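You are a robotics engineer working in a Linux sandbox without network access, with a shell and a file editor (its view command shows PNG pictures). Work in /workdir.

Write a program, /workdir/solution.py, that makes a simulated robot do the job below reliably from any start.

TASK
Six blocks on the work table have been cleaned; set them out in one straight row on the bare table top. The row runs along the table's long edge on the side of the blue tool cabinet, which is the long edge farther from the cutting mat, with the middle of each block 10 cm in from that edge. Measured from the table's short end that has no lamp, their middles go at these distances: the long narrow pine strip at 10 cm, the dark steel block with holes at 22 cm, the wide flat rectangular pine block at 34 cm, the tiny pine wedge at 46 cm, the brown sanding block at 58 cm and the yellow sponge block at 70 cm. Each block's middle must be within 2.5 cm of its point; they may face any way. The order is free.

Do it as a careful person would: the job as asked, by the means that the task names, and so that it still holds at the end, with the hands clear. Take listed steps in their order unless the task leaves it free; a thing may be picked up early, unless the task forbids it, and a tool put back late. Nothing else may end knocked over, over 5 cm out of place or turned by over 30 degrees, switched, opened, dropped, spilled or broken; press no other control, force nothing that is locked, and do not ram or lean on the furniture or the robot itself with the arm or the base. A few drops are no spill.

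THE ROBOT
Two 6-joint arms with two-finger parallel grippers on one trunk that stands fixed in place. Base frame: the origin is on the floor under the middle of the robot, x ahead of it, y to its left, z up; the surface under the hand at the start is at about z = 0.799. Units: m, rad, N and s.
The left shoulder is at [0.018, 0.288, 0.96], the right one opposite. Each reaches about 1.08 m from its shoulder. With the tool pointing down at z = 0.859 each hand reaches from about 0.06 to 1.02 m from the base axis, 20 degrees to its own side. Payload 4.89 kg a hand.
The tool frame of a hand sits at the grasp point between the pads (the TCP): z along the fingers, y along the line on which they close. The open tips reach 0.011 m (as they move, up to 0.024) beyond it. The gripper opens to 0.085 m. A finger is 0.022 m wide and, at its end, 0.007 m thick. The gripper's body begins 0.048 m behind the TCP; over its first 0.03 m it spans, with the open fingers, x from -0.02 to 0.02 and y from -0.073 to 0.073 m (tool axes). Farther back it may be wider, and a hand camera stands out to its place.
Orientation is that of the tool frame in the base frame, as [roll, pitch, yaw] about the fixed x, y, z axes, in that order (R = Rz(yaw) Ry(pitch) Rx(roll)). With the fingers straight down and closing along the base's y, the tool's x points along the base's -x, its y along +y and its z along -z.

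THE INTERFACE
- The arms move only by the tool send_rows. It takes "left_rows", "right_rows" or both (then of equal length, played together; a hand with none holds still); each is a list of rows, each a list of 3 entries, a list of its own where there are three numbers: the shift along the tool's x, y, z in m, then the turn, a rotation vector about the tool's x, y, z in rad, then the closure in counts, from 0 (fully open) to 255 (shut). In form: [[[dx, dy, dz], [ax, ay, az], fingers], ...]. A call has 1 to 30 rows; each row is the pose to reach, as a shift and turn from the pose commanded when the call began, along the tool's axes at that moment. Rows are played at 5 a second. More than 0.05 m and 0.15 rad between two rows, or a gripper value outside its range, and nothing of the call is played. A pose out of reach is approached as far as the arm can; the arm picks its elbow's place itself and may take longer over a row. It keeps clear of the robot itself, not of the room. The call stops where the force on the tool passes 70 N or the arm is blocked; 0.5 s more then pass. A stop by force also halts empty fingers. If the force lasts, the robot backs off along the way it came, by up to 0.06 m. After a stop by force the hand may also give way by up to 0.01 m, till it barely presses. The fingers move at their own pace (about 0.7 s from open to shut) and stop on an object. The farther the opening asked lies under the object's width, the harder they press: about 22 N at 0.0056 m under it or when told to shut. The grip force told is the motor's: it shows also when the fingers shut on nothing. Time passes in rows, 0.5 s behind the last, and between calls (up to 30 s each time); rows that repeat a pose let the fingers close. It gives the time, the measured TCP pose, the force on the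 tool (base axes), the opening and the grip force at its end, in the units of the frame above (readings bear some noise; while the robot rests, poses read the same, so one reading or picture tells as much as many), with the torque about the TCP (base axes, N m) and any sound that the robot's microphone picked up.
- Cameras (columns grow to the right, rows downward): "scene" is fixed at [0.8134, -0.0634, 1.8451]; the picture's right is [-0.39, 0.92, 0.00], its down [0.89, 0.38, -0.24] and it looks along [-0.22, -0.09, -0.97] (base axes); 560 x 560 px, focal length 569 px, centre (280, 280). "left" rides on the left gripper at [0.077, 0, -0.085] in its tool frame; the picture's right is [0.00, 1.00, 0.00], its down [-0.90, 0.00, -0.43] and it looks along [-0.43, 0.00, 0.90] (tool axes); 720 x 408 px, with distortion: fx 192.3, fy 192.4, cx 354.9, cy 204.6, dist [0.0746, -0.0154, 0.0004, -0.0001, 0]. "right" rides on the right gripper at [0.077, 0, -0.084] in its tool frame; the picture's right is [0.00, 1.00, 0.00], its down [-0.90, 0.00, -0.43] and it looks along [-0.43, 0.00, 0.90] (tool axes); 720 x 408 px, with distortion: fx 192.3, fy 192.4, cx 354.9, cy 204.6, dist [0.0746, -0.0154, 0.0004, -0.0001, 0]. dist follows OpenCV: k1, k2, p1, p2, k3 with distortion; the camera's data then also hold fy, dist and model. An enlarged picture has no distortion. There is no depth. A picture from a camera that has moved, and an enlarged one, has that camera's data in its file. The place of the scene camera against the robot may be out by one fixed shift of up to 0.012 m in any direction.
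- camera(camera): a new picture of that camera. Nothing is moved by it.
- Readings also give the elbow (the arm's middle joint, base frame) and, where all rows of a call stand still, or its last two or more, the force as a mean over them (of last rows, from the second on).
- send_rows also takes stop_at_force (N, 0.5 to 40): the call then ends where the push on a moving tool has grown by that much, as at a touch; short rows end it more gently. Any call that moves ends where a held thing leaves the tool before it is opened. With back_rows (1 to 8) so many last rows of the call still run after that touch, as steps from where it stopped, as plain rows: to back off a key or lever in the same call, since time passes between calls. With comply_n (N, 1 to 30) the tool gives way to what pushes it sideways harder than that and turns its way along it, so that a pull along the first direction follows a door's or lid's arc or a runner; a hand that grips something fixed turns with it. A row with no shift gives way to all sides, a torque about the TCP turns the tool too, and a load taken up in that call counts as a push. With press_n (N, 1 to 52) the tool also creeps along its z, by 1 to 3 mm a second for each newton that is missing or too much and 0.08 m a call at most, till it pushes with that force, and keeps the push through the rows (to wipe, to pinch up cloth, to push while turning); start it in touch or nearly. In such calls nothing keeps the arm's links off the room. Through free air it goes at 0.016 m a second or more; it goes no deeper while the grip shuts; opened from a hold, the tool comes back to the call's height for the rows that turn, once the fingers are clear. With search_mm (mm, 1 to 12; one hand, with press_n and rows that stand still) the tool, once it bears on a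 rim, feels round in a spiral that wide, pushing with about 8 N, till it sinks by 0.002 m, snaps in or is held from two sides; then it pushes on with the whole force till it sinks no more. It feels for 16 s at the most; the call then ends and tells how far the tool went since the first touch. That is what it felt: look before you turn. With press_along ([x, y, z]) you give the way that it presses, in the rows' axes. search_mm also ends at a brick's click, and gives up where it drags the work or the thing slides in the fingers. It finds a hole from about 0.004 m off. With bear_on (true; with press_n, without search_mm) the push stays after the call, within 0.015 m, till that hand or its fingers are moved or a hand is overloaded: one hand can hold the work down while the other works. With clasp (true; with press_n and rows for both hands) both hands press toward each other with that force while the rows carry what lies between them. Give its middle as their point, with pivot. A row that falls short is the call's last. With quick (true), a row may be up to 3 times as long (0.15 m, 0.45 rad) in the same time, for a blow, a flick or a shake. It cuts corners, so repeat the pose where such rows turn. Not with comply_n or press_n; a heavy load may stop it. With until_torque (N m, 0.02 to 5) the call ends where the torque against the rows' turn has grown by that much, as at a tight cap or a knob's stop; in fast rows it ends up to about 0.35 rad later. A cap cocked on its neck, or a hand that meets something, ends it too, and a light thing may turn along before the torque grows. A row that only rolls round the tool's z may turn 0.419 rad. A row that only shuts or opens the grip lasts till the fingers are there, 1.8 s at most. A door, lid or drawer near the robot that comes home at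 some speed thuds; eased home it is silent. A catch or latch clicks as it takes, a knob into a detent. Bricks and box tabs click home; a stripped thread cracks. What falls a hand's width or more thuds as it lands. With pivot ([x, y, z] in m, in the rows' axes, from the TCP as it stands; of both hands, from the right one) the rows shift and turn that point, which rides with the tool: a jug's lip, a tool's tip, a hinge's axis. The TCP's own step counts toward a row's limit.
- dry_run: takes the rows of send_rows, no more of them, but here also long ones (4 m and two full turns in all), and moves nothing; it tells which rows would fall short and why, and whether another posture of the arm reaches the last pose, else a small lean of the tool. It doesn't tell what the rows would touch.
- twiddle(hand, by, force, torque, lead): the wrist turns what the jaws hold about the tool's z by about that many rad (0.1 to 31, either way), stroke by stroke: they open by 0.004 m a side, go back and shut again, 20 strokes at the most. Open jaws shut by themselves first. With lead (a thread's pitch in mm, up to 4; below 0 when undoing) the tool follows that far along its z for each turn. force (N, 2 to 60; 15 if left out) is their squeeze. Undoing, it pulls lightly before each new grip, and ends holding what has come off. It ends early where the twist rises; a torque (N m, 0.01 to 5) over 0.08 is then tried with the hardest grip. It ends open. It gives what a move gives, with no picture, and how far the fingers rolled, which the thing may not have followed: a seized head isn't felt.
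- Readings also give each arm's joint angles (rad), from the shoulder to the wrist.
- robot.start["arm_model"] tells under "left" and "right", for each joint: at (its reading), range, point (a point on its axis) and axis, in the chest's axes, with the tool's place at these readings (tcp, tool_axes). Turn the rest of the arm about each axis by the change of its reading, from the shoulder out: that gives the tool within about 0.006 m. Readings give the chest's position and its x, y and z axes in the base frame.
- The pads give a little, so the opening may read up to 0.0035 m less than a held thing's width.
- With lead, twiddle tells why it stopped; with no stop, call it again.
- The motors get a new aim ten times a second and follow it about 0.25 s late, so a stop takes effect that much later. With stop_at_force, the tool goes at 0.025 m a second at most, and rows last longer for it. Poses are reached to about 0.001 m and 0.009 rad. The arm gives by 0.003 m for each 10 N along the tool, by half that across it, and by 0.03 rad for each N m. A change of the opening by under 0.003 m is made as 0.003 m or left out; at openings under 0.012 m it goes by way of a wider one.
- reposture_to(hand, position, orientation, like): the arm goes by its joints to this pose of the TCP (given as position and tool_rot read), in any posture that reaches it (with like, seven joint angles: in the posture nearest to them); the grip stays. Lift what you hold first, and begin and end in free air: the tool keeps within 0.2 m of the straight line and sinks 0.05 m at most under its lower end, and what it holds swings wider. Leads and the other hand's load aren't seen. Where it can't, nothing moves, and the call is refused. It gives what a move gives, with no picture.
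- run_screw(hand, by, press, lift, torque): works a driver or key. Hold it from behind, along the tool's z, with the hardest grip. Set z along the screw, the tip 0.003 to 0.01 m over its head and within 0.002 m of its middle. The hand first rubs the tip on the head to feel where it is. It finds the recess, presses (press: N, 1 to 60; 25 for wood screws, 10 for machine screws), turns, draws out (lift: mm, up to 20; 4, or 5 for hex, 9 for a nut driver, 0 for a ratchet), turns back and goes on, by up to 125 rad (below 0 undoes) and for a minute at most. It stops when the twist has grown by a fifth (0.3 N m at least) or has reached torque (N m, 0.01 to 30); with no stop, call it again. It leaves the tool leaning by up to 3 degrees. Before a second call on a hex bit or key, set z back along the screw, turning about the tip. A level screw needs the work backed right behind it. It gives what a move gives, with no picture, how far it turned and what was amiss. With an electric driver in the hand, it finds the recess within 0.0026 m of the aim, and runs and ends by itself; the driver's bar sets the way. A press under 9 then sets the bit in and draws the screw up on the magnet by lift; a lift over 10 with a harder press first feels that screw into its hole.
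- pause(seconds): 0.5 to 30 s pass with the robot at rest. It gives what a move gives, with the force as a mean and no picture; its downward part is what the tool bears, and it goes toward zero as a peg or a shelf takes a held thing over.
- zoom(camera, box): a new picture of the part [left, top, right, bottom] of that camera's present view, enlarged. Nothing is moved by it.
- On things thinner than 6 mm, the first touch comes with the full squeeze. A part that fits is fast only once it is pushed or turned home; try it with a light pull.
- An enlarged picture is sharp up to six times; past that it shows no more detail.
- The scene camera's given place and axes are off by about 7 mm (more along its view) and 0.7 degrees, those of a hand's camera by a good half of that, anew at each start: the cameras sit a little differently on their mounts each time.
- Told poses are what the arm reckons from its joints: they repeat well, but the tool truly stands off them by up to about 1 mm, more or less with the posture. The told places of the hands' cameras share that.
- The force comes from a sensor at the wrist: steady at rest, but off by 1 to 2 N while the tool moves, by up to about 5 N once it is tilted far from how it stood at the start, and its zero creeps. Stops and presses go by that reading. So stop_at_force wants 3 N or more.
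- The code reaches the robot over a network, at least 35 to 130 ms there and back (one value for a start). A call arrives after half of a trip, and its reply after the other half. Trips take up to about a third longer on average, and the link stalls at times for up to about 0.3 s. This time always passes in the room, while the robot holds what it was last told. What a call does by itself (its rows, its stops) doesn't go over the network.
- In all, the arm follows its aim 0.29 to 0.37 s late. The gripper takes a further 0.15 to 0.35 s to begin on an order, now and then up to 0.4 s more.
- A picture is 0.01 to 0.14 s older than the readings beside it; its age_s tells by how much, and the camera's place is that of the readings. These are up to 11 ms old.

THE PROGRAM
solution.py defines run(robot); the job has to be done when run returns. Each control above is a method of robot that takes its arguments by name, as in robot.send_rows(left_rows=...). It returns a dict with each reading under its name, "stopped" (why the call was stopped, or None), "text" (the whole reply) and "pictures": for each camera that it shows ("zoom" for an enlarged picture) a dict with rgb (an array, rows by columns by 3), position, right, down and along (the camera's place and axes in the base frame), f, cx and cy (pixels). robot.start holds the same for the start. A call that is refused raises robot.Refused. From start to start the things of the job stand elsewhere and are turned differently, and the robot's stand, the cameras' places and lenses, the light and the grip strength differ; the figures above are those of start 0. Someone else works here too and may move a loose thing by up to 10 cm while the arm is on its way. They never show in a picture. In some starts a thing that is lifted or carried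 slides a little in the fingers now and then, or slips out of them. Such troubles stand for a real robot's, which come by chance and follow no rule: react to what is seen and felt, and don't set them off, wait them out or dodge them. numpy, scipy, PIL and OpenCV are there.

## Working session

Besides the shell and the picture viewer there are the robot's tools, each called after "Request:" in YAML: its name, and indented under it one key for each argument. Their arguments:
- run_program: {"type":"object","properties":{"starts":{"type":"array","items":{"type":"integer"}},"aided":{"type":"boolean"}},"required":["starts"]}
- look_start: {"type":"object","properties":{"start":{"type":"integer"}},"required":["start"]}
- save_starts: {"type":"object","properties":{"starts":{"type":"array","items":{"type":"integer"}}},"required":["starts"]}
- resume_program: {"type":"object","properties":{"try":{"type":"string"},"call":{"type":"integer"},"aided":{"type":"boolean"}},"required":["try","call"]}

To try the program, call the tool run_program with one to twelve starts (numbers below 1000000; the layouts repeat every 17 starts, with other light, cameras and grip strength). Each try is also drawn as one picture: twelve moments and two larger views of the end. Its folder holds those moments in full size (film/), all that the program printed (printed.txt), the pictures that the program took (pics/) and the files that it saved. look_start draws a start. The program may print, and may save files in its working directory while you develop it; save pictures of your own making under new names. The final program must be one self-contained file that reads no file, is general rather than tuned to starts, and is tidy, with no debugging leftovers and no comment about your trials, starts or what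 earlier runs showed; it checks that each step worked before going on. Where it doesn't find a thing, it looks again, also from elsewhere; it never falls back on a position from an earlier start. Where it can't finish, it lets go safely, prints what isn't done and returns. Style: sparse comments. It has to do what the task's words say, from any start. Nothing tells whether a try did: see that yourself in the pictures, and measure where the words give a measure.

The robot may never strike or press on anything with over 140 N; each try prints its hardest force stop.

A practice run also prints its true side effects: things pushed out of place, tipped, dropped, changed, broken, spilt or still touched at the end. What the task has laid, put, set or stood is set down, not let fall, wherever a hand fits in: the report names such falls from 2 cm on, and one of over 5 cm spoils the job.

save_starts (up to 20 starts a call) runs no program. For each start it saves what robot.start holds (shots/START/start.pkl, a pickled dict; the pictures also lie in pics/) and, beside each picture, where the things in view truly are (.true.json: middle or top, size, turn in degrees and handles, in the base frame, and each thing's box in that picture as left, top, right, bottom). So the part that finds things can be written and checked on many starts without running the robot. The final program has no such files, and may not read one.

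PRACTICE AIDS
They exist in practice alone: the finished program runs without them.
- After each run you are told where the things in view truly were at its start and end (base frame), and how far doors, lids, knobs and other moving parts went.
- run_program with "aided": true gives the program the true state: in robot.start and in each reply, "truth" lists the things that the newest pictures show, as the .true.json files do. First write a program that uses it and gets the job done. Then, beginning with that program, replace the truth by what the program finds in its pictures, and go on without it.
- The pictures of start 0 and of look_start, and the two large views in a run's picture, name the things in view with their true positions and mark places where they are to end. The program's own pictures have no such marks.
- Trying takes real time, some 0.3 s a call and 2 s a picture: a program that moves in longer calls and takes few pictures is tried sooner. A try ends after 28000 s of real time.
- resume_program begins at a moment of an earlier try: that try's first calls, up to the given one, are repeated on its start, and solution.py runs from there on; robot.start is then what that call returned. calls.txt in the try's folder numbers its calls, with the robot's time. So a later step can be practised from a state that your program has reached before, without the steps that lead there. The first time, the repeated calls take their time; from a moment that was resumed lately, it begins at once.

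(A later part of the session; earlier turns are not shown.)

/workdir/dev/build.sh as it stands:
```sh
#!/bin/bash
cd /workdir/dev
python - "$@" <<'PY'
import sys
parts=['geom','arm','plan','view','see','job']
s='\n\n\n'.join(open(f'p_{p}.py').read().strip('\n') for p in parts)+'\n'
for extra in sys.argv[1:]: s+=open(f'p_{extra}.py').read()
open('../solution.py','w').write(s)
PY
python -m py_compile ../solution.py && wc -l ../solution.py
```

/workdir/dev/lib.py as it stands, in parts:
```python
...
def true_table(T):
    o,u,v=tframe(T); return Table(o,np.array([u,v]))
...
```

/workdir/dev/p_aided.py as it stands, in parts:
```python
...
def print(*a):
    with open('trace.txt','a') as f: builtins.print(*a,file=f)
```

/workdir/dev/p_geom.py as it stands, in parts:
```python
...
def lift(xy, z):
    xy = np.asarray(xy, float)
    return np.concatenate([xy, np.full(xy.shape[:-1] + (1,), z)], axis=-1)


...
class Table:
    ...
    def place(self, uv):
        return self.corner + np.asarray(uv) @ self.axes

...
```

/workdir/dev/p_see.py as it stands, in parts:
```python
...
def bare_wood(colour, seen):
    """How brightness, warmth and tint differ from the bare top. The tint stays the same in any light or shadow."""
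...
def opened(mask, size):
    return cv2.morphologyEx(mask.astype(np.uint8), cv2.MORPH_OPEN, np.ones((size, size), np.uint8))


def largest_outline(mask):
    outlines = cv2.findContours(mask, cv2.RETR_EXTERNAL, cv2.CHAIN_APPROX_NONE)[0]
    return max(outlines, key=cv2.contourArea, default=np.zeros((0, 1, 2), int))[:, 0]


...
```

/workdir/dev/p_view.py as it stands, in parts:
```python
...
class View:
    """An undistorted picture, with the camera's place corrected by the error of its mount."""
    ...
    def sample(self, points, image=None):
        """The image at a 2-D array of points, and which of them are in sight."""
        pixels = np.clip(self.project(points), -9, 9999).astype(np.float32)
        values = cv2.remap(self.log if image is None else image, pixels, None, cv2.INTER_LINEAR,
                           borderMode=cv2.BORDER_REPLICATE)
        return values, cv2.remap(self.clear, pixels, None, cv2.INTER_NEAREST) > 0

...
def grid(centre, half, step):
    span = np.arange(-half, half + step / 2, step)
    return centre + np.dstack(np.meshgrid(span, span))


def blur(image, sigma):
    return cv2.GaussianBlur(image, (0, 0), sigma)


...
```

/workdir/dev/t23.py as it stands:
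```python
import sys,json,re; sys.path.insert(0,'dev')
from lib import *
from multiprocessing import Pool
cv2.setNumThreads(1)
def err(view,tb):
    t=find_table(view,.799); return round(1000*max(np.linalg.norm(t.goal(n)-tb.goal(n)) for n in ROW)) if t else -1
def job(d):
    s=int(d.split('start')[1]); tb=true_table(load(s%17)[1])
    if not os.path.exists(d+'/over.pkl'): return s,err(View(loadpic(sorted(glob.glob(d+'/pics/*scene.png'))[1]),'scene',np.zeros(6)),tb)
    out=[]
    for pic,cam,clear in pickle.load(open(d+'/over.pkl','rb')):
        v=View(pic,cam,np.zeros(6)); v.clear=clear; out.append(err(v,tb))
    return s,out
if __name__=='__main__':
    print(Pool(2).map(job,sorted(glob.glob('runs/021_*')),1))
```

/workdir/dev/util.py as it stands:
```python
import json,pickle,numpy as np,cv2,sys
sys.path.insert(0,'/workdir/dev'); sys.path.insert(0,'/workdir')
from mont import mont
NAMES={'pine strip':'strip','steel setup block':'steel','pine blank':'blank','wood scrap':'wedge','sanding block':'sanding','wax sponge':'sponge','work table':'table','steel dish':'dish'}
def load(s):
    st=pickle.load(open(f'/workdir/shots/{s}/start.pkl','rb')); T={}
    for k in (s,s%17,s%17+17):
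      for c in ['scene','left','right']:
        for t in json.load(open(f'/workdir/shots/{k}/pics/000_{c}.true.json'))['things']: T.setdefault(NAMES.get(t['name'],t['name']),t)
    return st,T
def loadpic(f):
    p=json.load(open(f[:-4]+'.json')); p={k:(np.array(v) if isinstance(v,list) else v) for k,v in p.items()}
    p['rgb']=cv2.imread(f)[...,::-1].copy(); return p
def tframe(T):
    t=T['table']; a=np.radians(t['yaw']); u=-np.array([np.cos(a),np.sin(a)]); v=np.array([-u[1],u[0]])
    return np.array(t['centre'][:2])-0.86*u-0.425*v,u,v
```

```bash
cd /workdir && cat dev/p_job.py; cat dev/p_view.py
```

```text
# ---------------------------------------------------------------- the job

HAND_WIDE, HAND_CLOSE, HAND_AHEAD = [0, 0, 720, 408], [155, 70, 555, 297], [170, 20, 540, 230]
CALIBRATION_POSES = (([0.0, 0.0], 0.20, 0.0, 0.0), ([0.02, -0.03], 0.15, 1.4, 0.3),
                     ([0.0, 0.05], 0.15, 0.0, -0.3), ([0.02, 0.03], 0.18, -1.4, 0.0))
SEARCH_GRID = list(product((0.15, 0.35, 0.55, 0.75), (0.15, 0.35, 0.55)))
IN_PLACE = 0.012
ROUNDS = 20


class Job:
    def __init__(self, robot):
        self.robot, self.reading = robot, dict(robot.start)
        self.arms = [Arm(self, hand) for hand in HANDS]
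        self.mounts = dict.fromkeys(("scene",) + HANDS, np.zeros(6))
        self.top, self.table, self.planner = NOMINAL_TOP, None, None
        self.blocks, self.clutter, self.mistaken = {}, [], []

    def call(self, name, **arguments):
        reply = getattr(self.robot, name)(**arguments)
        self.reading.update(reply)
        return reply

    def park(self, but=None):
        for arm in self.arms:
            if arm is not but:
                arm.park()

    def scene_view(self, xy=None, half=None):
        """The whole scene picture, or an enlargement round a point."""
        if xy is None:
            return View(self.call("camera", camera="scene")["pictures"]["scene"], "scene", self.mounts["scene"])
        whole, point = View(self.robot.start["pictures"]["scene"], "scene", self.mounts["scene"]), lift(xy, self.top)
        size = round(2 * half / whole.pixel_size(point))
        corner = np.clip(whole.project(point) - size / 2, 0, len(whole.clear) - size).astype(int)
        return self.zoom("scene", np.r_[corner, corner + size].tolist())

    def zoom(self, camera, box):
        return View(self.call("zoom", camera=camera, box=box)["pictures"]["zoom"], camera, self.mounts[camera])

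    def hand_view(self, arm, pose, box):
        """The picture of a hand's camera from a pose, or None if the hand doesn't get there."""
        self.park(but=arm)
        if not arm.travel(pose):
            return None
        view = self.zoom(arm.hand, box)
        for finger in finger_points(pose, arm.opening):
            view.hide(finger)
        return view

    def overviews(self):
        self.park()
        yield self.scene_view()
        for (x, y), arm in product(((0.45, 0.05), (0.6, 0.05), (0.5, 0.24)), self.arms):
            yield self.hand_view(arm, Pose(np.array([x, y * arm.side, 1.2])), HAND_WIDE)

    def locate_table(self):
        self.table = next(filter(None, (find_table(view, self.top) for view in self.overviews() if view)), None)
        if not self.table:
            raise Trouble("the table's edges weren't found")

    def calibrate(self):
        for centre in np.array([[0.30, 0.25], [0.22, 0.36], [0.42, 0.2]]):
            self.park()
            views = [self.scene_view(self.table.place(centre + 0.03), 0.3)]
            for arm, (shift, height, yaw, tilt) in product(self.arms, CALIBRATION_POSES):
                pose = Pose(lift(self.table.place(centre + shift), self.top + height), yaw, tilt)
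                if arm.reaches(pose) and (view := self.hand_view(arm, pose, HAND_AHEAD)):
                    views.append(view)
            if result := calibrate(views, self.table.place(centre + 0.03)):
                self.mounts, self.top = result
                return
        raise Trouble("the cameras' pictures couldn't be brought to agree")

    def nearest_arm(self, point):
        return min((arm for arm in self.arms if arm.viewpoint(point)),
                   key=lambda arm: np.linalg.norm(arm.base - point), default=None)

    def identify(self, name, view, xy):
        """The best match for a block round a point of a close view."""
        if view is None or not view.shows(lift(xy, self.top)):
            return Match()
        chart = Chart(view, self.table, self.top, xy, 0.16, 0.001)
        for other in self.blocks.values():
            if other.name != name:
                chart.take(other)
        return max(chart.matches(name), default=Match())

    def inspect(self, name, xy):
        point = lift(xy, self.top)
        arm = self.nearest_arm(point)
        return self.identify(name, self.hand_view(arm, arm.viewpoint(point), HAND_CLOSE), xy) if arm else Match()

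    def search(self, name, spots, known):
        """Look for a block in enlargements of the spots, then by hand there and all over the work area."""
        looks = []
        for xy in spots:
            match = self.identify(name, self.scene_view(xy, 0.17), xy)
            if known and match.confirms(known):
                return match.body if match.quality > SURE else known
            looks.append((match, match.body.xy if match.quality > LIKELY else xy))
        looks.sort(key=lambda look: look[0], reverse=True)
        if looks and looks[0][0].quality > SURE and not any(map(looks[0][0].confirms, self.mistaken)):
            return looks[0][0].body
        best = Match((LIKELY + SURE) / 2)
        for xy in [xy for _, xy in looks] + list(self.table.place(SEARCH_GRID)):
            match = self.inspect(name, xy)
            if match.body and match.quality < SURE and np.linalg.norm(match.body.xy - xy) > 0.04:
                match = max(match, self.inspect(name, match.body.xy))
            best = max(best, match)
            if best.quality > SURE:
                break
        return best.body

    def survey(self):
        """Find all blocks anew, with the arms out of the picture."""
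        self.park()
        chart = Chart(self.scene_view(), self.table, self.top, self.table.place([0.43, 0.4]), 0.66, 0.002)
        before, self.blocks = self.blocks, {}
        for name in MODELS:
            known = before.get(name)
            spots = ([known.xy] if known else []) + list(chart.seeds(name, 6))
            if body := self.search(name, spots, known):
                self.blocks[name] = body
                chart.take(body)
            self.park()
        self.clutter = chart.clutter()

    def undone(self):
        return [name for name in ROW if name not in self.blocks
                or np.linalg.norm(self.blocks[name].xy - self.table.goal(name)) > IN_PLACE]

    def obstacles(self, name, blocks):
        return ([body for body in blocks.values() if body.name != name]
                + [body for body in self.clutter if outside(body.outline, blocks[name].xy) > 0])

    def to_goal(self, names, blocks):
        plans = [self.planner.best(blocks[name], [(self.table.goal(name), 0.0)], self.obstacles(name, blocks))
                 for name in names]
        return min(filter(None, plans), key=lambda plan: plan.cost, default=None)

    def choose(self, first=None):
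        """The next move: a block to its goal, or else one out of the way."""
        names = [name for name in self.undone() if name in self.blocks]
        if plan := self.to_goal({first} & set(names), self.blocks) or self.to_goal(names, self.blocks):
            return plan
        spare = self.table.place(list(product(np.arange(0.1, 0.71, 0.1), (0.26, 0.32))))
        for name in sorted(self.blocks if names else [], key=lambda name: (name != first, name not in names)):
            spots = [(xy, 5 * np.linalg.norm(xy - self.table.goal(name))) for xy in spare]
            plan = self.planner.best(self.blocks[name], spots, self.obstacles(name, self.blocks))
            if plan and self.to_goal(names, {**self.blocks, name: plan.placed}):
                return plan
        return None

    def approach(self, plan):
        """Hover over the block and measure it there; gives the plan for where it really is, or None."""
        for _ in range(4):
            name = plan.block.name
            view = self.hand_view(plan.arm, plan.pick.raised(HOVER), HAND_CLOSE)
            match = self.identify(name, view, plan.block.xy)
            steady = match.confirms(plan.block)
            if not steady and match.quality < SURE:
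                self.planner.failed.append(plan.pick)
                self.mistaken.append(self.blocks.pop(name))
                return None
            self.blocks[name] = match.body
            plan = self.choose(first=name)
            if plan is None or steady and plan.block is match.body:
                return plan
        return None

    def holds(self, plan):
        arm = plan.arm
        return (arm.opening < plan.width and arm.read("grasp_force") > 1.5
                and -0.015 < arm.read("opening") - plan.width < 0.008)

    def lower(self, plan):
        """Lower the held block till it stands. False if it touches down much too early."""
        arm, level = plan.arm, plan.pick.p[2]
        for _ in range(2):
            here = arm.pose()
            if here.p[2] > level + 0.003:
                arm.move(here.raised(level - 0.003 - here.p[2]), step=0.004, stop_at_force=4)
        return arm.pose().p[2] < level + 0.014

    def transfer(self, plan):
        """Pick, carry and set down; whatever goes wrong, the hand ends open and raised."""
        arm, way = plan.arm, plan.way
        self.park(but=arm)
        if not arm.travel(plan.pick.raised(HOVER)):
            self.planner.failed.append(plan.pick)
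            return
        arm.grip(plan.opening)
        try:
            if arm.move(plan.pick, stop_at_force=6):
                arm.grip(plan.width - 0.011)
            if self.holds(plan) and arm.move(way[0], step=0.015) and self.holds(plan):
                if arm.move(*way[1:], step=0.03):
                    self.blocks[plan.block.name] = plan.placed
            else:
                self.planner.failed.append(plan.pick)
        finally:
            if self.holds(plan) and not self.lower(plan):
                arm.move(*(q.raised(0.004) for q in way[::-1]), step=0.02)
                self.lower(plan)
            if arm.opening < plan.width:
                arm.grip(plan.width + 0.014)
            arm.move(arm.pose().raised(HOVER), step=0.025)
            arm.grip(FULL_OPENING)

    def set_out(self):
        self.locate_table()
        self.calibrate()
        self.locate_table()
        self.planner = Planner(self.arms, self.table, self.top)
        self.survey()
        for _ in range(ROUNDS):
            if not (plan := self.choose()):
                return
            if plan := self.approach(plan):
                self.transfer(plan)
            self.survey()


def run(robot):
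    job = Job(robot)
    for step in job.set_out, job.park:
        try:
            step()
        except (Trouble, robot.Refused) as trouble:
            print("Stopped:", trouble)
    undone = job.undone()
    print("Not in place: " + ", ".join(undone) if undone else "All six blocks are in place.")
# ---------------------------------------------------------------- cameras

class View:
    """An undistorted picture, with the camera's place corrected by the error of its mount."""

    def __init__(self, picture, camera, mount):
        self.picture, self.camera = picture, camera
        self.log = np.log(picture["rgb"].astype(np.float32) + 8)
        self.clear = np.ones(self.log.shape[:2], np.uint8)
        self.f, self.centre = picture["f"], np.array([picture["cx"], picture["cy"]]) - 0.5
        self.correct(mount)

    def correct(self, mount):
        told = np.column_stack([self.picture[key] for key in ("right", "down", "along")])
        self.position = self.picture["position"] + told @ mount[:3]
        self.axes = told @ Rotation.from_rotvec(mount[3:]).as_matrix()

    def project(self, points):
        local = (points - self.position) @ self.axes
        return self.centre + self.f * local[..., :2] / np.maximum(local[..., 2:], 1e-3)

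    def ground(self, pixels, z):
        rays = lift((pixels - self.centre) / self.f, 1.0) @ self.axes.T
        return self.position[:2] + rays[..., :2] * (z - self.position[2]) / rays[..., 2:]

    def hide(self, points):
        hull = cv2.convexHull(np.clip(self.project(points), -5000, 5000).astype(np.int32))
        cv2.fillConvexPoly(self.clear, hull, 0)

    def sample(self, points, image=None):
        """The image at a 2-D array of points, and which of them are in sight."""
        pixels = np.clip(self.project(points), -9, 9999).astype(np.float32)
        values = cv2.remap(self.log if image is None else image, pixels, None, cv2.INTER_LINEAR,
                           borderMode=cv2.BORDER_REPLICATE)
        return values, cv2.remap(self.clear, pixels, None, cv2.INTER_NEAREST) > 0

    def shows(self, point):
        return self.sample(lift(grid(point[:2], 0.04, 0.02), point[2]))[1].any()

    def pixel_size(self, point):
        return np.linalg.norm(point - self.position) / self.f


def grid(centre, half, step):
    span = np.arange(-half, half + step / 2, step)
    return centre + np.dstack(np.meshgrid(span, span))


def blur(image, sigma):
    return cv2.GaussianBlur(image, (0, 0), sigma)


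def grain(view, points):
    """The wood grain seen from above, evened out in contrast."""
    values, seen = view.sample(points, view.log.mean(2))
    detail = blur(values, 1) - blur(values, 3)
    return detail / np.sqrt(blur(detail ** 2, 5) + 2e-5) * seen, seen


def grain_matches(first, second, reach, half=24):
    """Pixels of the first grain picture, and how far the same spot lies shifted in the second."""
    both = cv2.erode((first[1] & second[1]).astype(np.uint8), np.ones((2 * half, 2 * half)))
    rim = half + reach
    found = []
    for y, x in product(range(rim, len(both) - rim, half), repeat=2):
        if not both[y, x]:
            continue
        fit = cv2.matchTemplate(second[0][y - rim:y + rim, x - rim:x + rim],
                                first[0][y - half:y + half, x - half:x + half], cv2.TM_CCOEFF_NORMED)
        _, peak, _, (i, j) = cv2.minMaxLoc(fit)
        if peak < 0.45 or not (0 < i < 2 * reach and 0 < j < 2 * reach):
            continue
        fine = [(a - c) / (2 * (a - 2 * b + c) - 1e-9) for a, b, c in (fit[j, i - 1:i + 2], fit[j - 1:j + 2, i])]
        fit[max(j - 4, 0):j + 5, max(i - 4, 0):i + 5] = 0
        if fit.max() < peak - 0.05:
            found.append([y, x, i - reach + fine[0], j - reach + fine[1]])
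    found = np.array(found).reshape(-1, 4)
    return tuple(found[:, :2].T.astype(int)), found[:, 2:]


def calibrate(views, centre):
    """The cameras' mount errors and the table's height that make all views of the grain agree, or None."""
    cameras = ("scene",) + HANDS
    spread = np.r_[[0.012] * 6, ([0.004] * 3 + [0.007] * 3) * 2, 0.008]
    state, pairs = np.zeros(19), []

    def misfit(state):
        for view in views:
            view.correct(state[6 * cameras.index(view.camera):][:6])
        z = NOMINAL_TOP + state[18]
        return 1000 * np.concatenate([a.ground(p, z) - b.ground(q, z) for a, p, b, q in pairs])

    def softened(state, scale):
        errors = misfit(state).ravel()
        return np.r_[np.sign(errors) * scale * np.sqrt(np.log1p((errors / scale) ** 2)), 2 * state / spread]

    for reach, scales in ((48, (8, 2)), (8, (1.5,))):
        points = lift(grid(centre, 0.36, 0.001), NOMINAL_TOP + state[18])
        pairs = []
        for (a, grain_a), (b, grain_b) in combinations([(view, grain(view, points)) for view in views], 2):
            where, shift = grain_matches(grain_a, grain_b, reach)
            pairs.append((a, a.project(points[where]), b, b.project(points[where] + lift(shift / 1000, 0.0))))
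        if min(sum(len(p) for a, p, b, _ in pairs if name in (a.camera, b.camera)) for name in cameras) < 30:
            return None
        for scale in scales:
            state = least_squares(softened, state, x_scale=spread, args=(scale,)).x
        if np.median(np.linalg.norm(misfit(state), axis=1)) > 3:
            return None
        if abs(state[18]) < 0.006:  # the told height is better than a measured one that confirms it
            spread[18] = 0.0002
    return dict(zip(cameras, state[:18].reshape(3, 6))), NOMINAL_TOP + state[18]
```

```bash
cd /workdir && python dev/t23.py; cat dev/lib.py; cat dev/p_over.py
```

```text
[(53, [19, -1, -1, -1, -1, -1, -1]), (65, [-1, 9, 1, 11, 2, 10, 14]), (70, [19, -1, -1, -1, -1, -1, -1])]
import sys,glob,os,time; sys.path.insert(0,'/workdir/dev')
from util import *
for part in ['geom','arm','plan','view','see']:
    f=f'/workdir/dev/p_{part}.py'
    if os.path.exists(f): exec(compile(open(f).read(),f,'exec'))
RUNS=sorted(glob.glob('/workdir/runs/00[78]_start*'))
def true_blocks(T):
    out={}
    for n in ROW:
        if n not in T: continue
        t=T[n]
        if n=='sponge':
            c=np.array(t['corners'])[:,:2]; d=max([c[1]-c[0],c[2]-c[1]],key=np.linalg.norm); yaw=np.arctan2(d[1],d[0])
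        else: yaw=np.radians(t['yaw'])
        out[n]=MODELS[n][0].at(t['centre'][:2],yaw)
    return out
def true_table(T):
    o,u,v=tframe(T); return Table(o,np.array([u,v]))
def getrun(d):
    log=pickle.load(open(d+'/log.pkl','rb'))
    if not os.path.exists(d+'/cal.pkl'):
        views=[View(l[2],l[0],np.zeros(6)) for l in log if l[1]=='cal']
        pickle.dump(calibrate(views,true_table(log[0][4]).place([.33,.27])),open(d+'/cal.pkl','wb'))
    return log,pickle.load(open(d+'/cal.pkl','rb'))

def entry_view(e):
    v=View({**e['pic'],'rgb':cv2.imdecode(e['jpg'],1)},e['cam'],e['mount'])
    if 'clear' in e: v.clear=cv2.imdecode(e['clear'],0)
    return v
def entry_chart(e,xy=None):
    tb=Table(*e['table']); v=entry_view(e)
    if e['kind']=='survey': return Chart(v,tb,e['top'],tb.place([.43,.4]),.66,.002)
    return Chart(v,tb,e['top'],e['xy'] if xy is None else xy,.16,.001)
def getlog(r): return pickle.load(open(glob.glob(f'/workdir/runs/{r}')[0]+'/log.pkl','rb'))


import pickle
def run(robot):
    job=Job(robot)
    pickle.dump([v and (v.picture,v.camera,v.clear) for v in job.overviews()],open('over.pkl','wb'))
```

```bash
cd /workdir && cat > dev/t24.py <<'E'
import sys; sys.path.insert(0,'dev')
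from lib import *
d=sys.argv[1]
s=int(d.split('start')[1]); tb=true_table(load(s%17)[1])
ims=[]
for pic,cam,clear in pickle.load(open(d+'/over.pkl','rb')):
    v=View(pic,cam,np.zeros(6)); v.clear=clear
    xy=grid(np.array([.75,0]),.85,.004)
    c,seen=v.sample(lift(xy,.799),pic['rgb'])
    c=(c*seen[...,None]).astype(np.uint8).copy()
    colour,seen=v.sample(lift(xy,.799),blur(v.log,.8))
    light,warm,tint=bare_wood(colour,seen)
    wood = largest_outline(opened(seen & (light > -0.75) & (warm > -0.25) & (np.abs(tint) < 0.1), 3))
    cv2.polylines(c,[wood.astype(np.int32)],True,(255,0,0),1)
    within = cv2.fillConvexPoly(np.zeros(seen.shape, np.uint8), cv2.convexHull(wood), 1) > 0
    blue = largest_outline(opened(seen & within & (blur(warm, 1) < -0.42) & (light > -1.4), 5))
    if len(blue): cv2.polylines(c,[blue.astype(np.int32)],True,(0,255,0),1)
    P=((tb.place([[0,0],[1.72,0],[1.72,.85],[0,.85]])-xy[0,0])/.004).astype(np.int32)
    cv2.polylines(c,[P],True,(255,255,0),1)
    print(cam,len(wood),len(blue),cv2.contourArea(blue)*.004**2 if len(blue)>2 else 0)
    ims.append(c)
ims.append(ims[0]*0)
cv2.imwrite('dev/o24.png',np.vstack([np.hstack(ims[:4]),np.hstack(ims[4:8])])[...,::-1])
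E
python dev/t24.py runs/021_start53
```

```text
scene 1068 478 0.112576
left 1411 334 0.041968
right 1623 341 0.061911999999999995
left 1489 209 0.041832
right 1457 331 0.070264
left 963 191 0.032695999999999996
right 1541 501 0.103416
```

View /workdir/dev/o24.png

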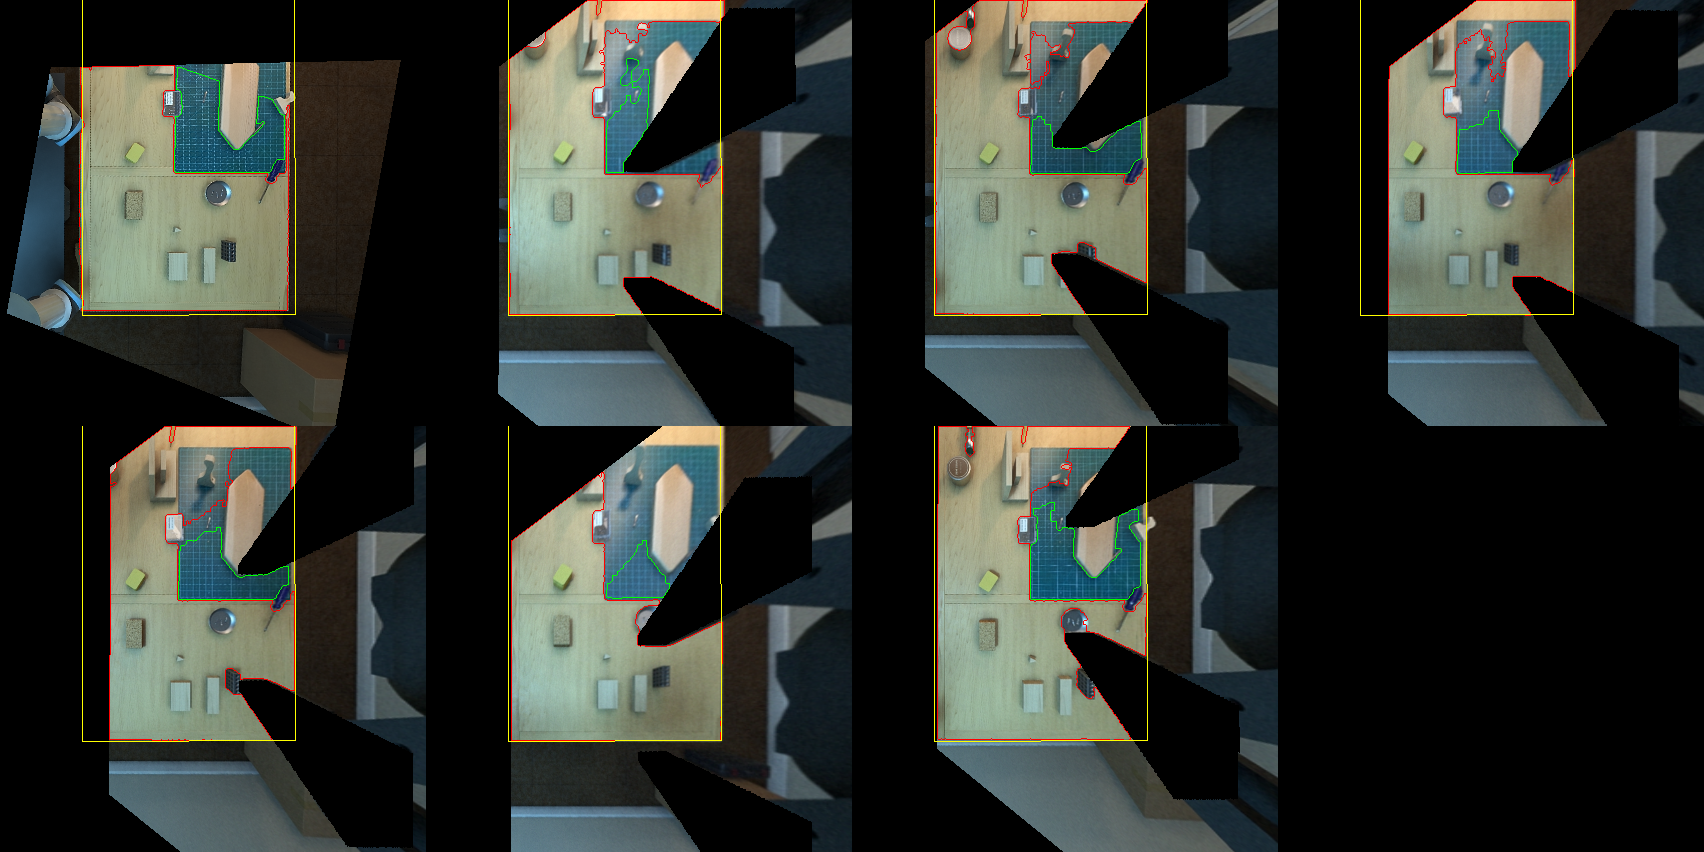

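```bash
cd /workdir && sed -i 's/((0.45, 0.05), (0.6, 0.05), (0.5, 0.24))/((0.45, 0.05), (0.6, 0.05), (0.37, 0.15))/' dev/p_job.py && dev/build.sh over && cat dev/p_arm.py
```

```text
996 ../solution.py
# ---------------------------------------------------------------- arms

@dataclass(frozen=True, eq=False)
class Pose:
    """Tool pose: fingers down, turned by yaw, then tilted about the closing line."""
    p: np.ndarray
    yaw: float = 0.0
    tilt: float = 0.0

    @property
    def axes(self):
        c, s, ct, st = np.cos(self.yaw), np.sin(self.yaw), np.cos(self.tilt), np.sin(self.tilt)
        return np.array([[-c * ct, -s, -c * st], [-s * ct, c, -s * st], [st, 0.0, -ct]])

    def raised(self, dz):
        return replace(self, p=self.p + dz * UP)

    def toward(self, other, k):
        return Pose(self.p + k * (other.p - self.p), self.yaw + k * (other.yaw - self.yaw),
                    self.tilt + k * (other.tilt - self.tilt))


def tip_reach(opening):
    """How far the finger tips, which swing on an arc, stand beyond the TCP."""
    return np.sqrt(0.05715 ** 2 - (opening / 2 - 0.0059) ** 2) - 0.0328


def finger_points(pose, opening):
    """Points on the hull of each finger, in the base frame."""
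    points = [[[x, side * (opening / 2 + k * thick), tip_reach(opening) - back]
               for back, thick in ((0, 0.007), (0.012, 0.008), (0.024, 0.012), (0.038, 0.020), (0.055, 0.032))
               for x in (-0.011, 0, 0.011) for k in (0, 1)] for side in (-1, 1)]
    return pose.p + np.array(points) @ pose.axes.T


# Palm, wrist and camera, in the tool frame.
HAND_HULL = np.array([[x, y, -0.048] for x in (-0.02, 0.02) for y in np.linspace(-0.073, 0.073, 9)]
                     + [[x, y, -0.078] for x in (-0.042, 0.042) for y in (-0.04, -0.02, 0, 0.02, 0.04)]
                     + [[x, y, -0.062] for x in (0.055, 0.08, 0.105) for y in (-0.025, 0, 0.025)])


def gripper_points(pose, opening):
    return np.vstack([*finger_points(pose, opening), pose.p + HAND_HULL @ pose.axes.T])


class Arm:
    MAX_STRETCH, MIN_STRETCH, MAX_ROLL, WRIST_LINK = 0.808, 0.17, 2.9, 0.1

    def __init__(self, rig, hand):
        self.rig, self.hand = rig, hand
        self.side = 1 if hand == "left" else -1
        self.opening = FULL_OPENING
        self.home = Pose(np.array([0.40, 0.52 * self.side, 1.08]))
        model = rig.reading["arm_model"][hand]
        points, axes = np.array(model["point"]), np.array(model["axis"])
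        self.base = points[0] + rig.reading["chest position"]
        self.offset = (points[5] - points[0]) @ axes[1]
        self.hand_length = np.linalg.norm(np.cross(np.array(model["tcp"]) - points[5], axes[5]))

    def read(self, key):
        return self.rig.reading[f"{self.hand}_{key}"]

    def posture(self, pose):
        """Heading of the arm's plane, distance from shoulder to wrist, and roll of the last joint."""
        axes = pose.axes
        centre = pose.p - self.hand_length * axes[:, 2] - self.base
        radius = max(np.hypot(centre[0], centre[1]), abs(self.offset))
        heading = np.arctan2(centre[1], centre[0]) - np.arcsin(self.offset / radius)
        across = np.array([-np.sin(heading), np.cos(heading), 0.0])
        ahead = np.cross(axes[:, 2], across)
        ahead /= np.linalg.norm(ahead)
        stretch = np.linalg.norm(centre - self.offset * across - self.WRIST_LINK * ahead)
        return heading, stretch, np.arctan2(ahead @ axes[:, 1], -ahead @ axes[:, 0])

    def unwound(self, pose):
        """The same pose with the yaw that lies within the last joint's range."""
        heading = self.posture(pose)[0]
        return replace(pose, yaw=heading + wrap(pose.yaw - heading))

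    def reaches(self, pose):
        heading, stretch, roll = self.posture(pose)
        return (self.MIN_STRETCH < stretch < self.MAX_STRETCH and abs(roll) < self.MAX_ROLL
                and abs(pose.yaw - heading) < self.MAX_ROLL)

    def frame(self):
        return np.array(self.read("position")), Rotation.from_euler("xyz", self.read("tool_rot")).as_matrix()

    def pose(self):
        p, axes = self.frame()
        return self.unwound(Pose(p, np.arctan2(-axes[0, 1], axes[1, 1]), np.arctan2(axes[2, 0], -axes[2, 2])))

    def send(self, rows, **options):
        counts = int(np.clip(round((FULL_OPENING - self.opening) * 3000), 0, 255))
        rows = [[shift.tolist(), turn.tolist(), counts] for shift, turn in rows]
        return not self.rig.call("send_rows", **{f"{self.hand}_rows": rows}, **options)["stopped"]

    def stands_at(self, pose):
        p, axes = self.frame()
        return np.linalg.norm(p - pose.p) < 0.008 and np.abs(axes - pose.axes).max() < 0.06

    def move(self, *waypoints, step=0.04, **options):
        """Go through the waypoints in legs with a gentle start and end. True if the last one is reached."""
        for goal in waypoints:
            start = self.pose()
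            turn = np.hypot(goal.yaw - start.yaw, goal.tilt - start.tilt)
            span = max(np.linalg.norm(goal.p - start.p) / step, turn / 0.13, 1)
            legs = int(np.ceil(span / 20))
            pace = np.cumsum(np.convolve(np.ones(int(np.ceil(span / legs))), [1, 2, 1]))
            for leg in range(legs):
                poses = [start.toward(goal, (leg + k) / legs) for k in pace / pace[-1]]
                p, axes = self.frame()
                rows = [((q.p - p) @ axes, Rotation.from_matrix(axes.T @ q.axes).as_rotvec()) for q in poses]
                if not (self.send(rows, **options) and self.stands_at(poses[-1])):
                    return False
        return True

    def travel(self, goal):
        """Move through free air, with the hand drawn in where the straight way is out of reach."""
        start, detour = self.pose(), []
        if not all(self.reaches(start.toward(goal, k)) for k in np.linspace(0.1, 0.9, 9)):
            for pose in start, goal:
                out = (pose.p - self.base)[:2]
                xy = self.base[:2] + 0.55 * out / np.linalg.norm(out)
                detour.append(Pose(lift(xy, max(pose.p[2], NOMINAL_TOP + 0.14)), pose.yaw))
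        arrived = self.move(*detour, goal)
        if self.rig.reading["stopped"]:
            raise Trouble(f"the {self.hand} arm met something on its way")
        return arrived

    def grip(self, opening):
        self.opening = min(opening, FULL_OPENING)
        self.send(np.zeros((1, 2, 3)))

    def park(self):
        if not (self.stands_at(self.home) or any(self.travel(self.home) for _ in range(2))):
            raise Trouble(f"the {self.hand} arm can't be parked")

    def viewpoint(self, point):
        """A pose from which the hand's camera looks at the point from close by, or None."""
        yaw = np.arctan2(*(point - self.base)[1::-1])
        poses = [Pose(point - 0.15 * Pose(point, yaw, tilt).axes[:, 2], yaw, tilt) for tilt in (0.0, -0.3, -0.6)]
        return next(filter(self.reaches, poses), None)
```

Request:
run_program:
  starts: [53,70,65,36]

```text
start 53: the program ran to its end; ended at 45 s after 20 calls; force stops 0; side effects: none; picture: runs/022_start53/film.png
truly, at the start (base frame, m): pine strip middle [0.744, 0.219, 0.808], turned 90.0 degrees; work table middle [0.655, -0.45, 0.4], turned 90.0 degrees; steel setup block middle [0.814, 0.158, 0.824], turned 90.0 degrees; pine blank middle [0.617, 0.223, 0.808], turned 90.0 degrees; wood scrap middle [0.614, 0.074, 0.808], turned 164.0 degrees; sanding block middle [0.438, -0.02, 0.814], turned 90.0 degrees; wax sponge middle [0.442, -0.229, 0.813]; screw case catch middle [0.624, -0.39, 0.817], turned to -0.0 degrees (shut 0.0, open 80.0); wood screw middle [0.595, -0.39, 0.807], turned 83.0 degrees; wood screw middle [0.594, -0.403, 0.807], turned 90.0 degrees; screw case lid middle [0.591, -0.426, 0.82], turned to -0.0 degrees (shut 0.0, open 115.0); wood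 screw middle [0.595, -0.417, 0.807], turned 97.0 degrees; clear screw case middle [0.592, -0.427, 0.809], turned 90.0 degrees; countersink bit middle [0.728, -0.458, 0.805], turned -68.0 degrees; wood screw middle [0.761, -0.069, 0.805], turned -177.0 degrees; wood screw middle [0.78, -0.067, 0.805], turned -15.0 degrees
truly, at the end (base frame, m): pine strip middle [0.744, 0.219, 0.808], turned 90.0 degrees; work table middle [0.655, -0.45, 0.4], turned 90.0 degrees; steel setup block middle [0.814, 0.158, 0.824], turned 90.0 degrees; pine blank middle [0.617, 0.223, 0.808], turned 90.0 degrees; wood scrap middle [0.614, 0.074, 0.808], turned 164.0 degrees; sanding block middle [0.438, -0.02, 0.814], turned 90.0 degrees; wax sponge middle [0.442, -0.229, 0.813]
truly, parts that move: screw case catch turns from 0 (shut) to 80 (open) degrees: -0 at the start, -0 to -0 on the way, -0 at the end; screw case lid turns from 0 (shut) to 115 (open) degrees: -0 at the start, -0 to -0 on the way, -0 at the end

start 70: the program ran to its end; ended at 46 s after 20 calls; force stops 0; side effects: none; picture: runs/022_start70/film.png
truly, at the start (base frame, m): pine strip middle [0.744, 0.219, 0.808], turned 90.0 degrees; work table middle [0.655, -0.45, 0.4], turned 90.0 degrees; steel setup block middle [0.814, 0.158, 0.824], turned 90.0 degrees; pine blank middle [0.617, 0.223, 0.808], turned 90.0 degrees; wood scrap middle [0.614, 0.074, 0.808], turned 164.0 degrees; sanding block middle [0.438, -0.02, 0.814], turned 90.0 degrees; wax sponge middle [0.442, -0.229, 0.813]; screw case catch middle [0.624, -0.39, 0.817], turned to -0.0 degrees (shut 0.0, open 80.0); wood screw middle [0.761, -0.069, 0.805], turned -177.0 degrees; wood screw middle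 [0.594, -0.403, 0.807], turned 90.0 degrees; wood screw middle [0.78, -0.067, 0.805], turned -15.0 degrees; screw case lid middle [0.591, -0.426, 0.82], turned to -0.0 degrees (shut 0.0, open 115.0); steel dish middle [0.78, -0.07, 0.807], turned 90.0 degrees; wood screw middle [0.595, -0.417, 0.807], turned 97.0 degrees; clear screw case middle [0.592, -0.427, 0.809], turned 90.0 degrees; wood screw middle [0.799, -0.073, 0.805], turned 5.0 degrees
truly, at the end (base frame, m): pine strip middle [0.744, 0.219, 0.808], turned 90.0 degrees; work table middle [0.655, -0.45, 0.4], turned 90.0 degrees; steel setup block middle [0.814, 0.158, 0.824], turned 90.0 degrees; pine blank middle [0.617, 0.223, 0.808], turned 90.0 degrees; wood scrap middle [0.614, 0.074, 0.808], turned 164.0 degrees; sanding block middle [0.438, -0.02, 0.814], turned 90.0 degrees; wax sponge middle [0.442, -0.229, 0.813]
truly, parts that move: screw case catch turns from 0 (shut) to 80 (open) degrees: -0 at the start, -0 to -0 on the way, -0 at the end; screw case lid turns from 0 (shut) to 115 (open) degrees: -0 at the start, -0 to -0 on the way, -0 at the end

start 65: the program ran to its end; ended at 46 s after 20 calls; force stops 0; side effects: none; picture: runs/022_start65/film.png
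truly, at the start (base frame, m): pine strip middle [0.577, 0.164, 0.808], turned 135.0 degrees; work table middle [1.135, -0.208, 0.4], turned 135.0 degrees; steel setup block middle [0.707, 0.082, 0.824], turned 135.0 degrees; pine blank middle [0.614, -0.156, 0.808], turned 135.0 degrees; wood scrap middle [0.819, 0.108, 0.808], turned -62.0 degrees; sanding block middle [0.85, -0.099, 0.814], turned 135.0 degrees; wax sponge middle [0.859, -0.354, 0.813]
truly, at the end (base frame, m): pine strip middle [0.577, 0.164, 0.808], turned 135.0 degrees; work table middle [1.135, -0.208, 0.4], turned 135.0 degrees; steel setup block middle [0.707, 0.082, 0.824], turned 135.0 degrees; pine blank middle [0.614, -0.156, 0.808], turned 135.0 degrees; wood scrap middle [0.819, 0.108, 0.808], turned -62.0 degrees; sanding block middle [0.85, -0.099, 0.814], turned 135.0 degrees; wax sponge middle [0.859, -0.354, 0.813]

start 36: the program ran to its end; ended at 47 s after 20 calls; force stops 0; side effects: none; picture: runs/022_start36/film.png
truly, at the start (base frame, m): pine strip middle [0.744, 0.219, 0.808], turned 90.0 degrees; work table middle [0.655, -0.45, 0.4], turned 90.0 degrees; steel setup block middle [0.814, 0.158, 0.824], turned 90.0 degrees; pine blank middle [0.617, 0.223, 0.808], turned 90.0 degrees; wood scrap middle [0.614, 0.074, 0.808], turned 164.0 degrees; sanding block middle [0.438, -0.02, 0.814], turned 90.0 degrees; wax sponge middle [0.442, -0.229, 0.813]; screw case catch middle [0.624, -0.39, 0.817], turned to -0.0 degrees (shut 0.0, open 80.0); wood screw middle [0.595, -0.39, 0.807], turned 83.0 degrees; wood screw middle [0.594, -0.403, 0.807], turned 90.0 degrees; screw case lid middle [0.591, -0.426, 0.82], turned to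 -0.0 degrees (shut 0.0, open 115.0); wood screw middle [0.595, -0.417, 0.807], turned 97.0 degrees; clear screw case middle [0.592, -0.427, 0.809], turned 90.0 degrees; steel dish middle [0.78, -0.07, 0.807], turned 90.0 degrees; countersink bit middle [0.728, -0.458, 0.805], turned -68.0 degrees
truly, at the end (base frame, m): pine strip middle [0.744, 0.219, 0.808], turned 90.0 degrees; work table middle [0.655, -0.45, 0.4], turned 90.0 degrees; steel setup block middle [0.814, 0.158, 0.824], turned 90.0 degrees; pine blank middle [0.617, 0.223, 0.808], turned 90.0 degrees; wood scrap middle [0.614, 0.074, 0.808], turned 164.0 degrees; sanding block middle [0.438, -0.02, 0.814], turned 90.0 degrees; wax sponge middle [0.442, -0.229, 0.813]
truly, parts that move: screw case catch turns from 0 (shut) to 80 (open) degrees: -0 at the start, -0 to -0 on the way, -0 at the end; screw case lid turns from 0 (shut) to 115 (open) degrees: -0 at the start, -0 to -0 on the way, -0 at the end
```

```bash
cd /workdir && sed -i 's/021_/022_/' dev/t23.py && python dev/t23.py; dev/build.sh; python dev/t24.py runs/022_start53; awk 'length>120' solution.py | wc -l; tail -12 solution.py
```

```text
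[(36, [18, -1, -1, -1, -1, 7, -1]), (53, [19, -1, -1, -1, -1, 3, -1]), (65, [-1, 9, 1, 10, 2, 7, -1]), (70, [19, -1, -1, -1, -1, 3, -1])]
990 ../solution.py
scene 1068 478 0.112576
left 1411 334 0.041968
right 1574 343 0.061495999999999995
left 1484 207 0.041864
right 1464 323 0.070056
left 1395 445 0.052856
right 1525 386 0.079568
0
            self.survey()


def run(robot):
    job = Job(robot)
    for step in job.set_out, job.park:
        try:
            step()
        except (Trouble, robot.Refused) as trouble:
            print("Stopped:", trouble)
    undone = job.undone()
    print("Not in place: " + ", ".join(undone) if undone else "All six blocks are in place.")
```

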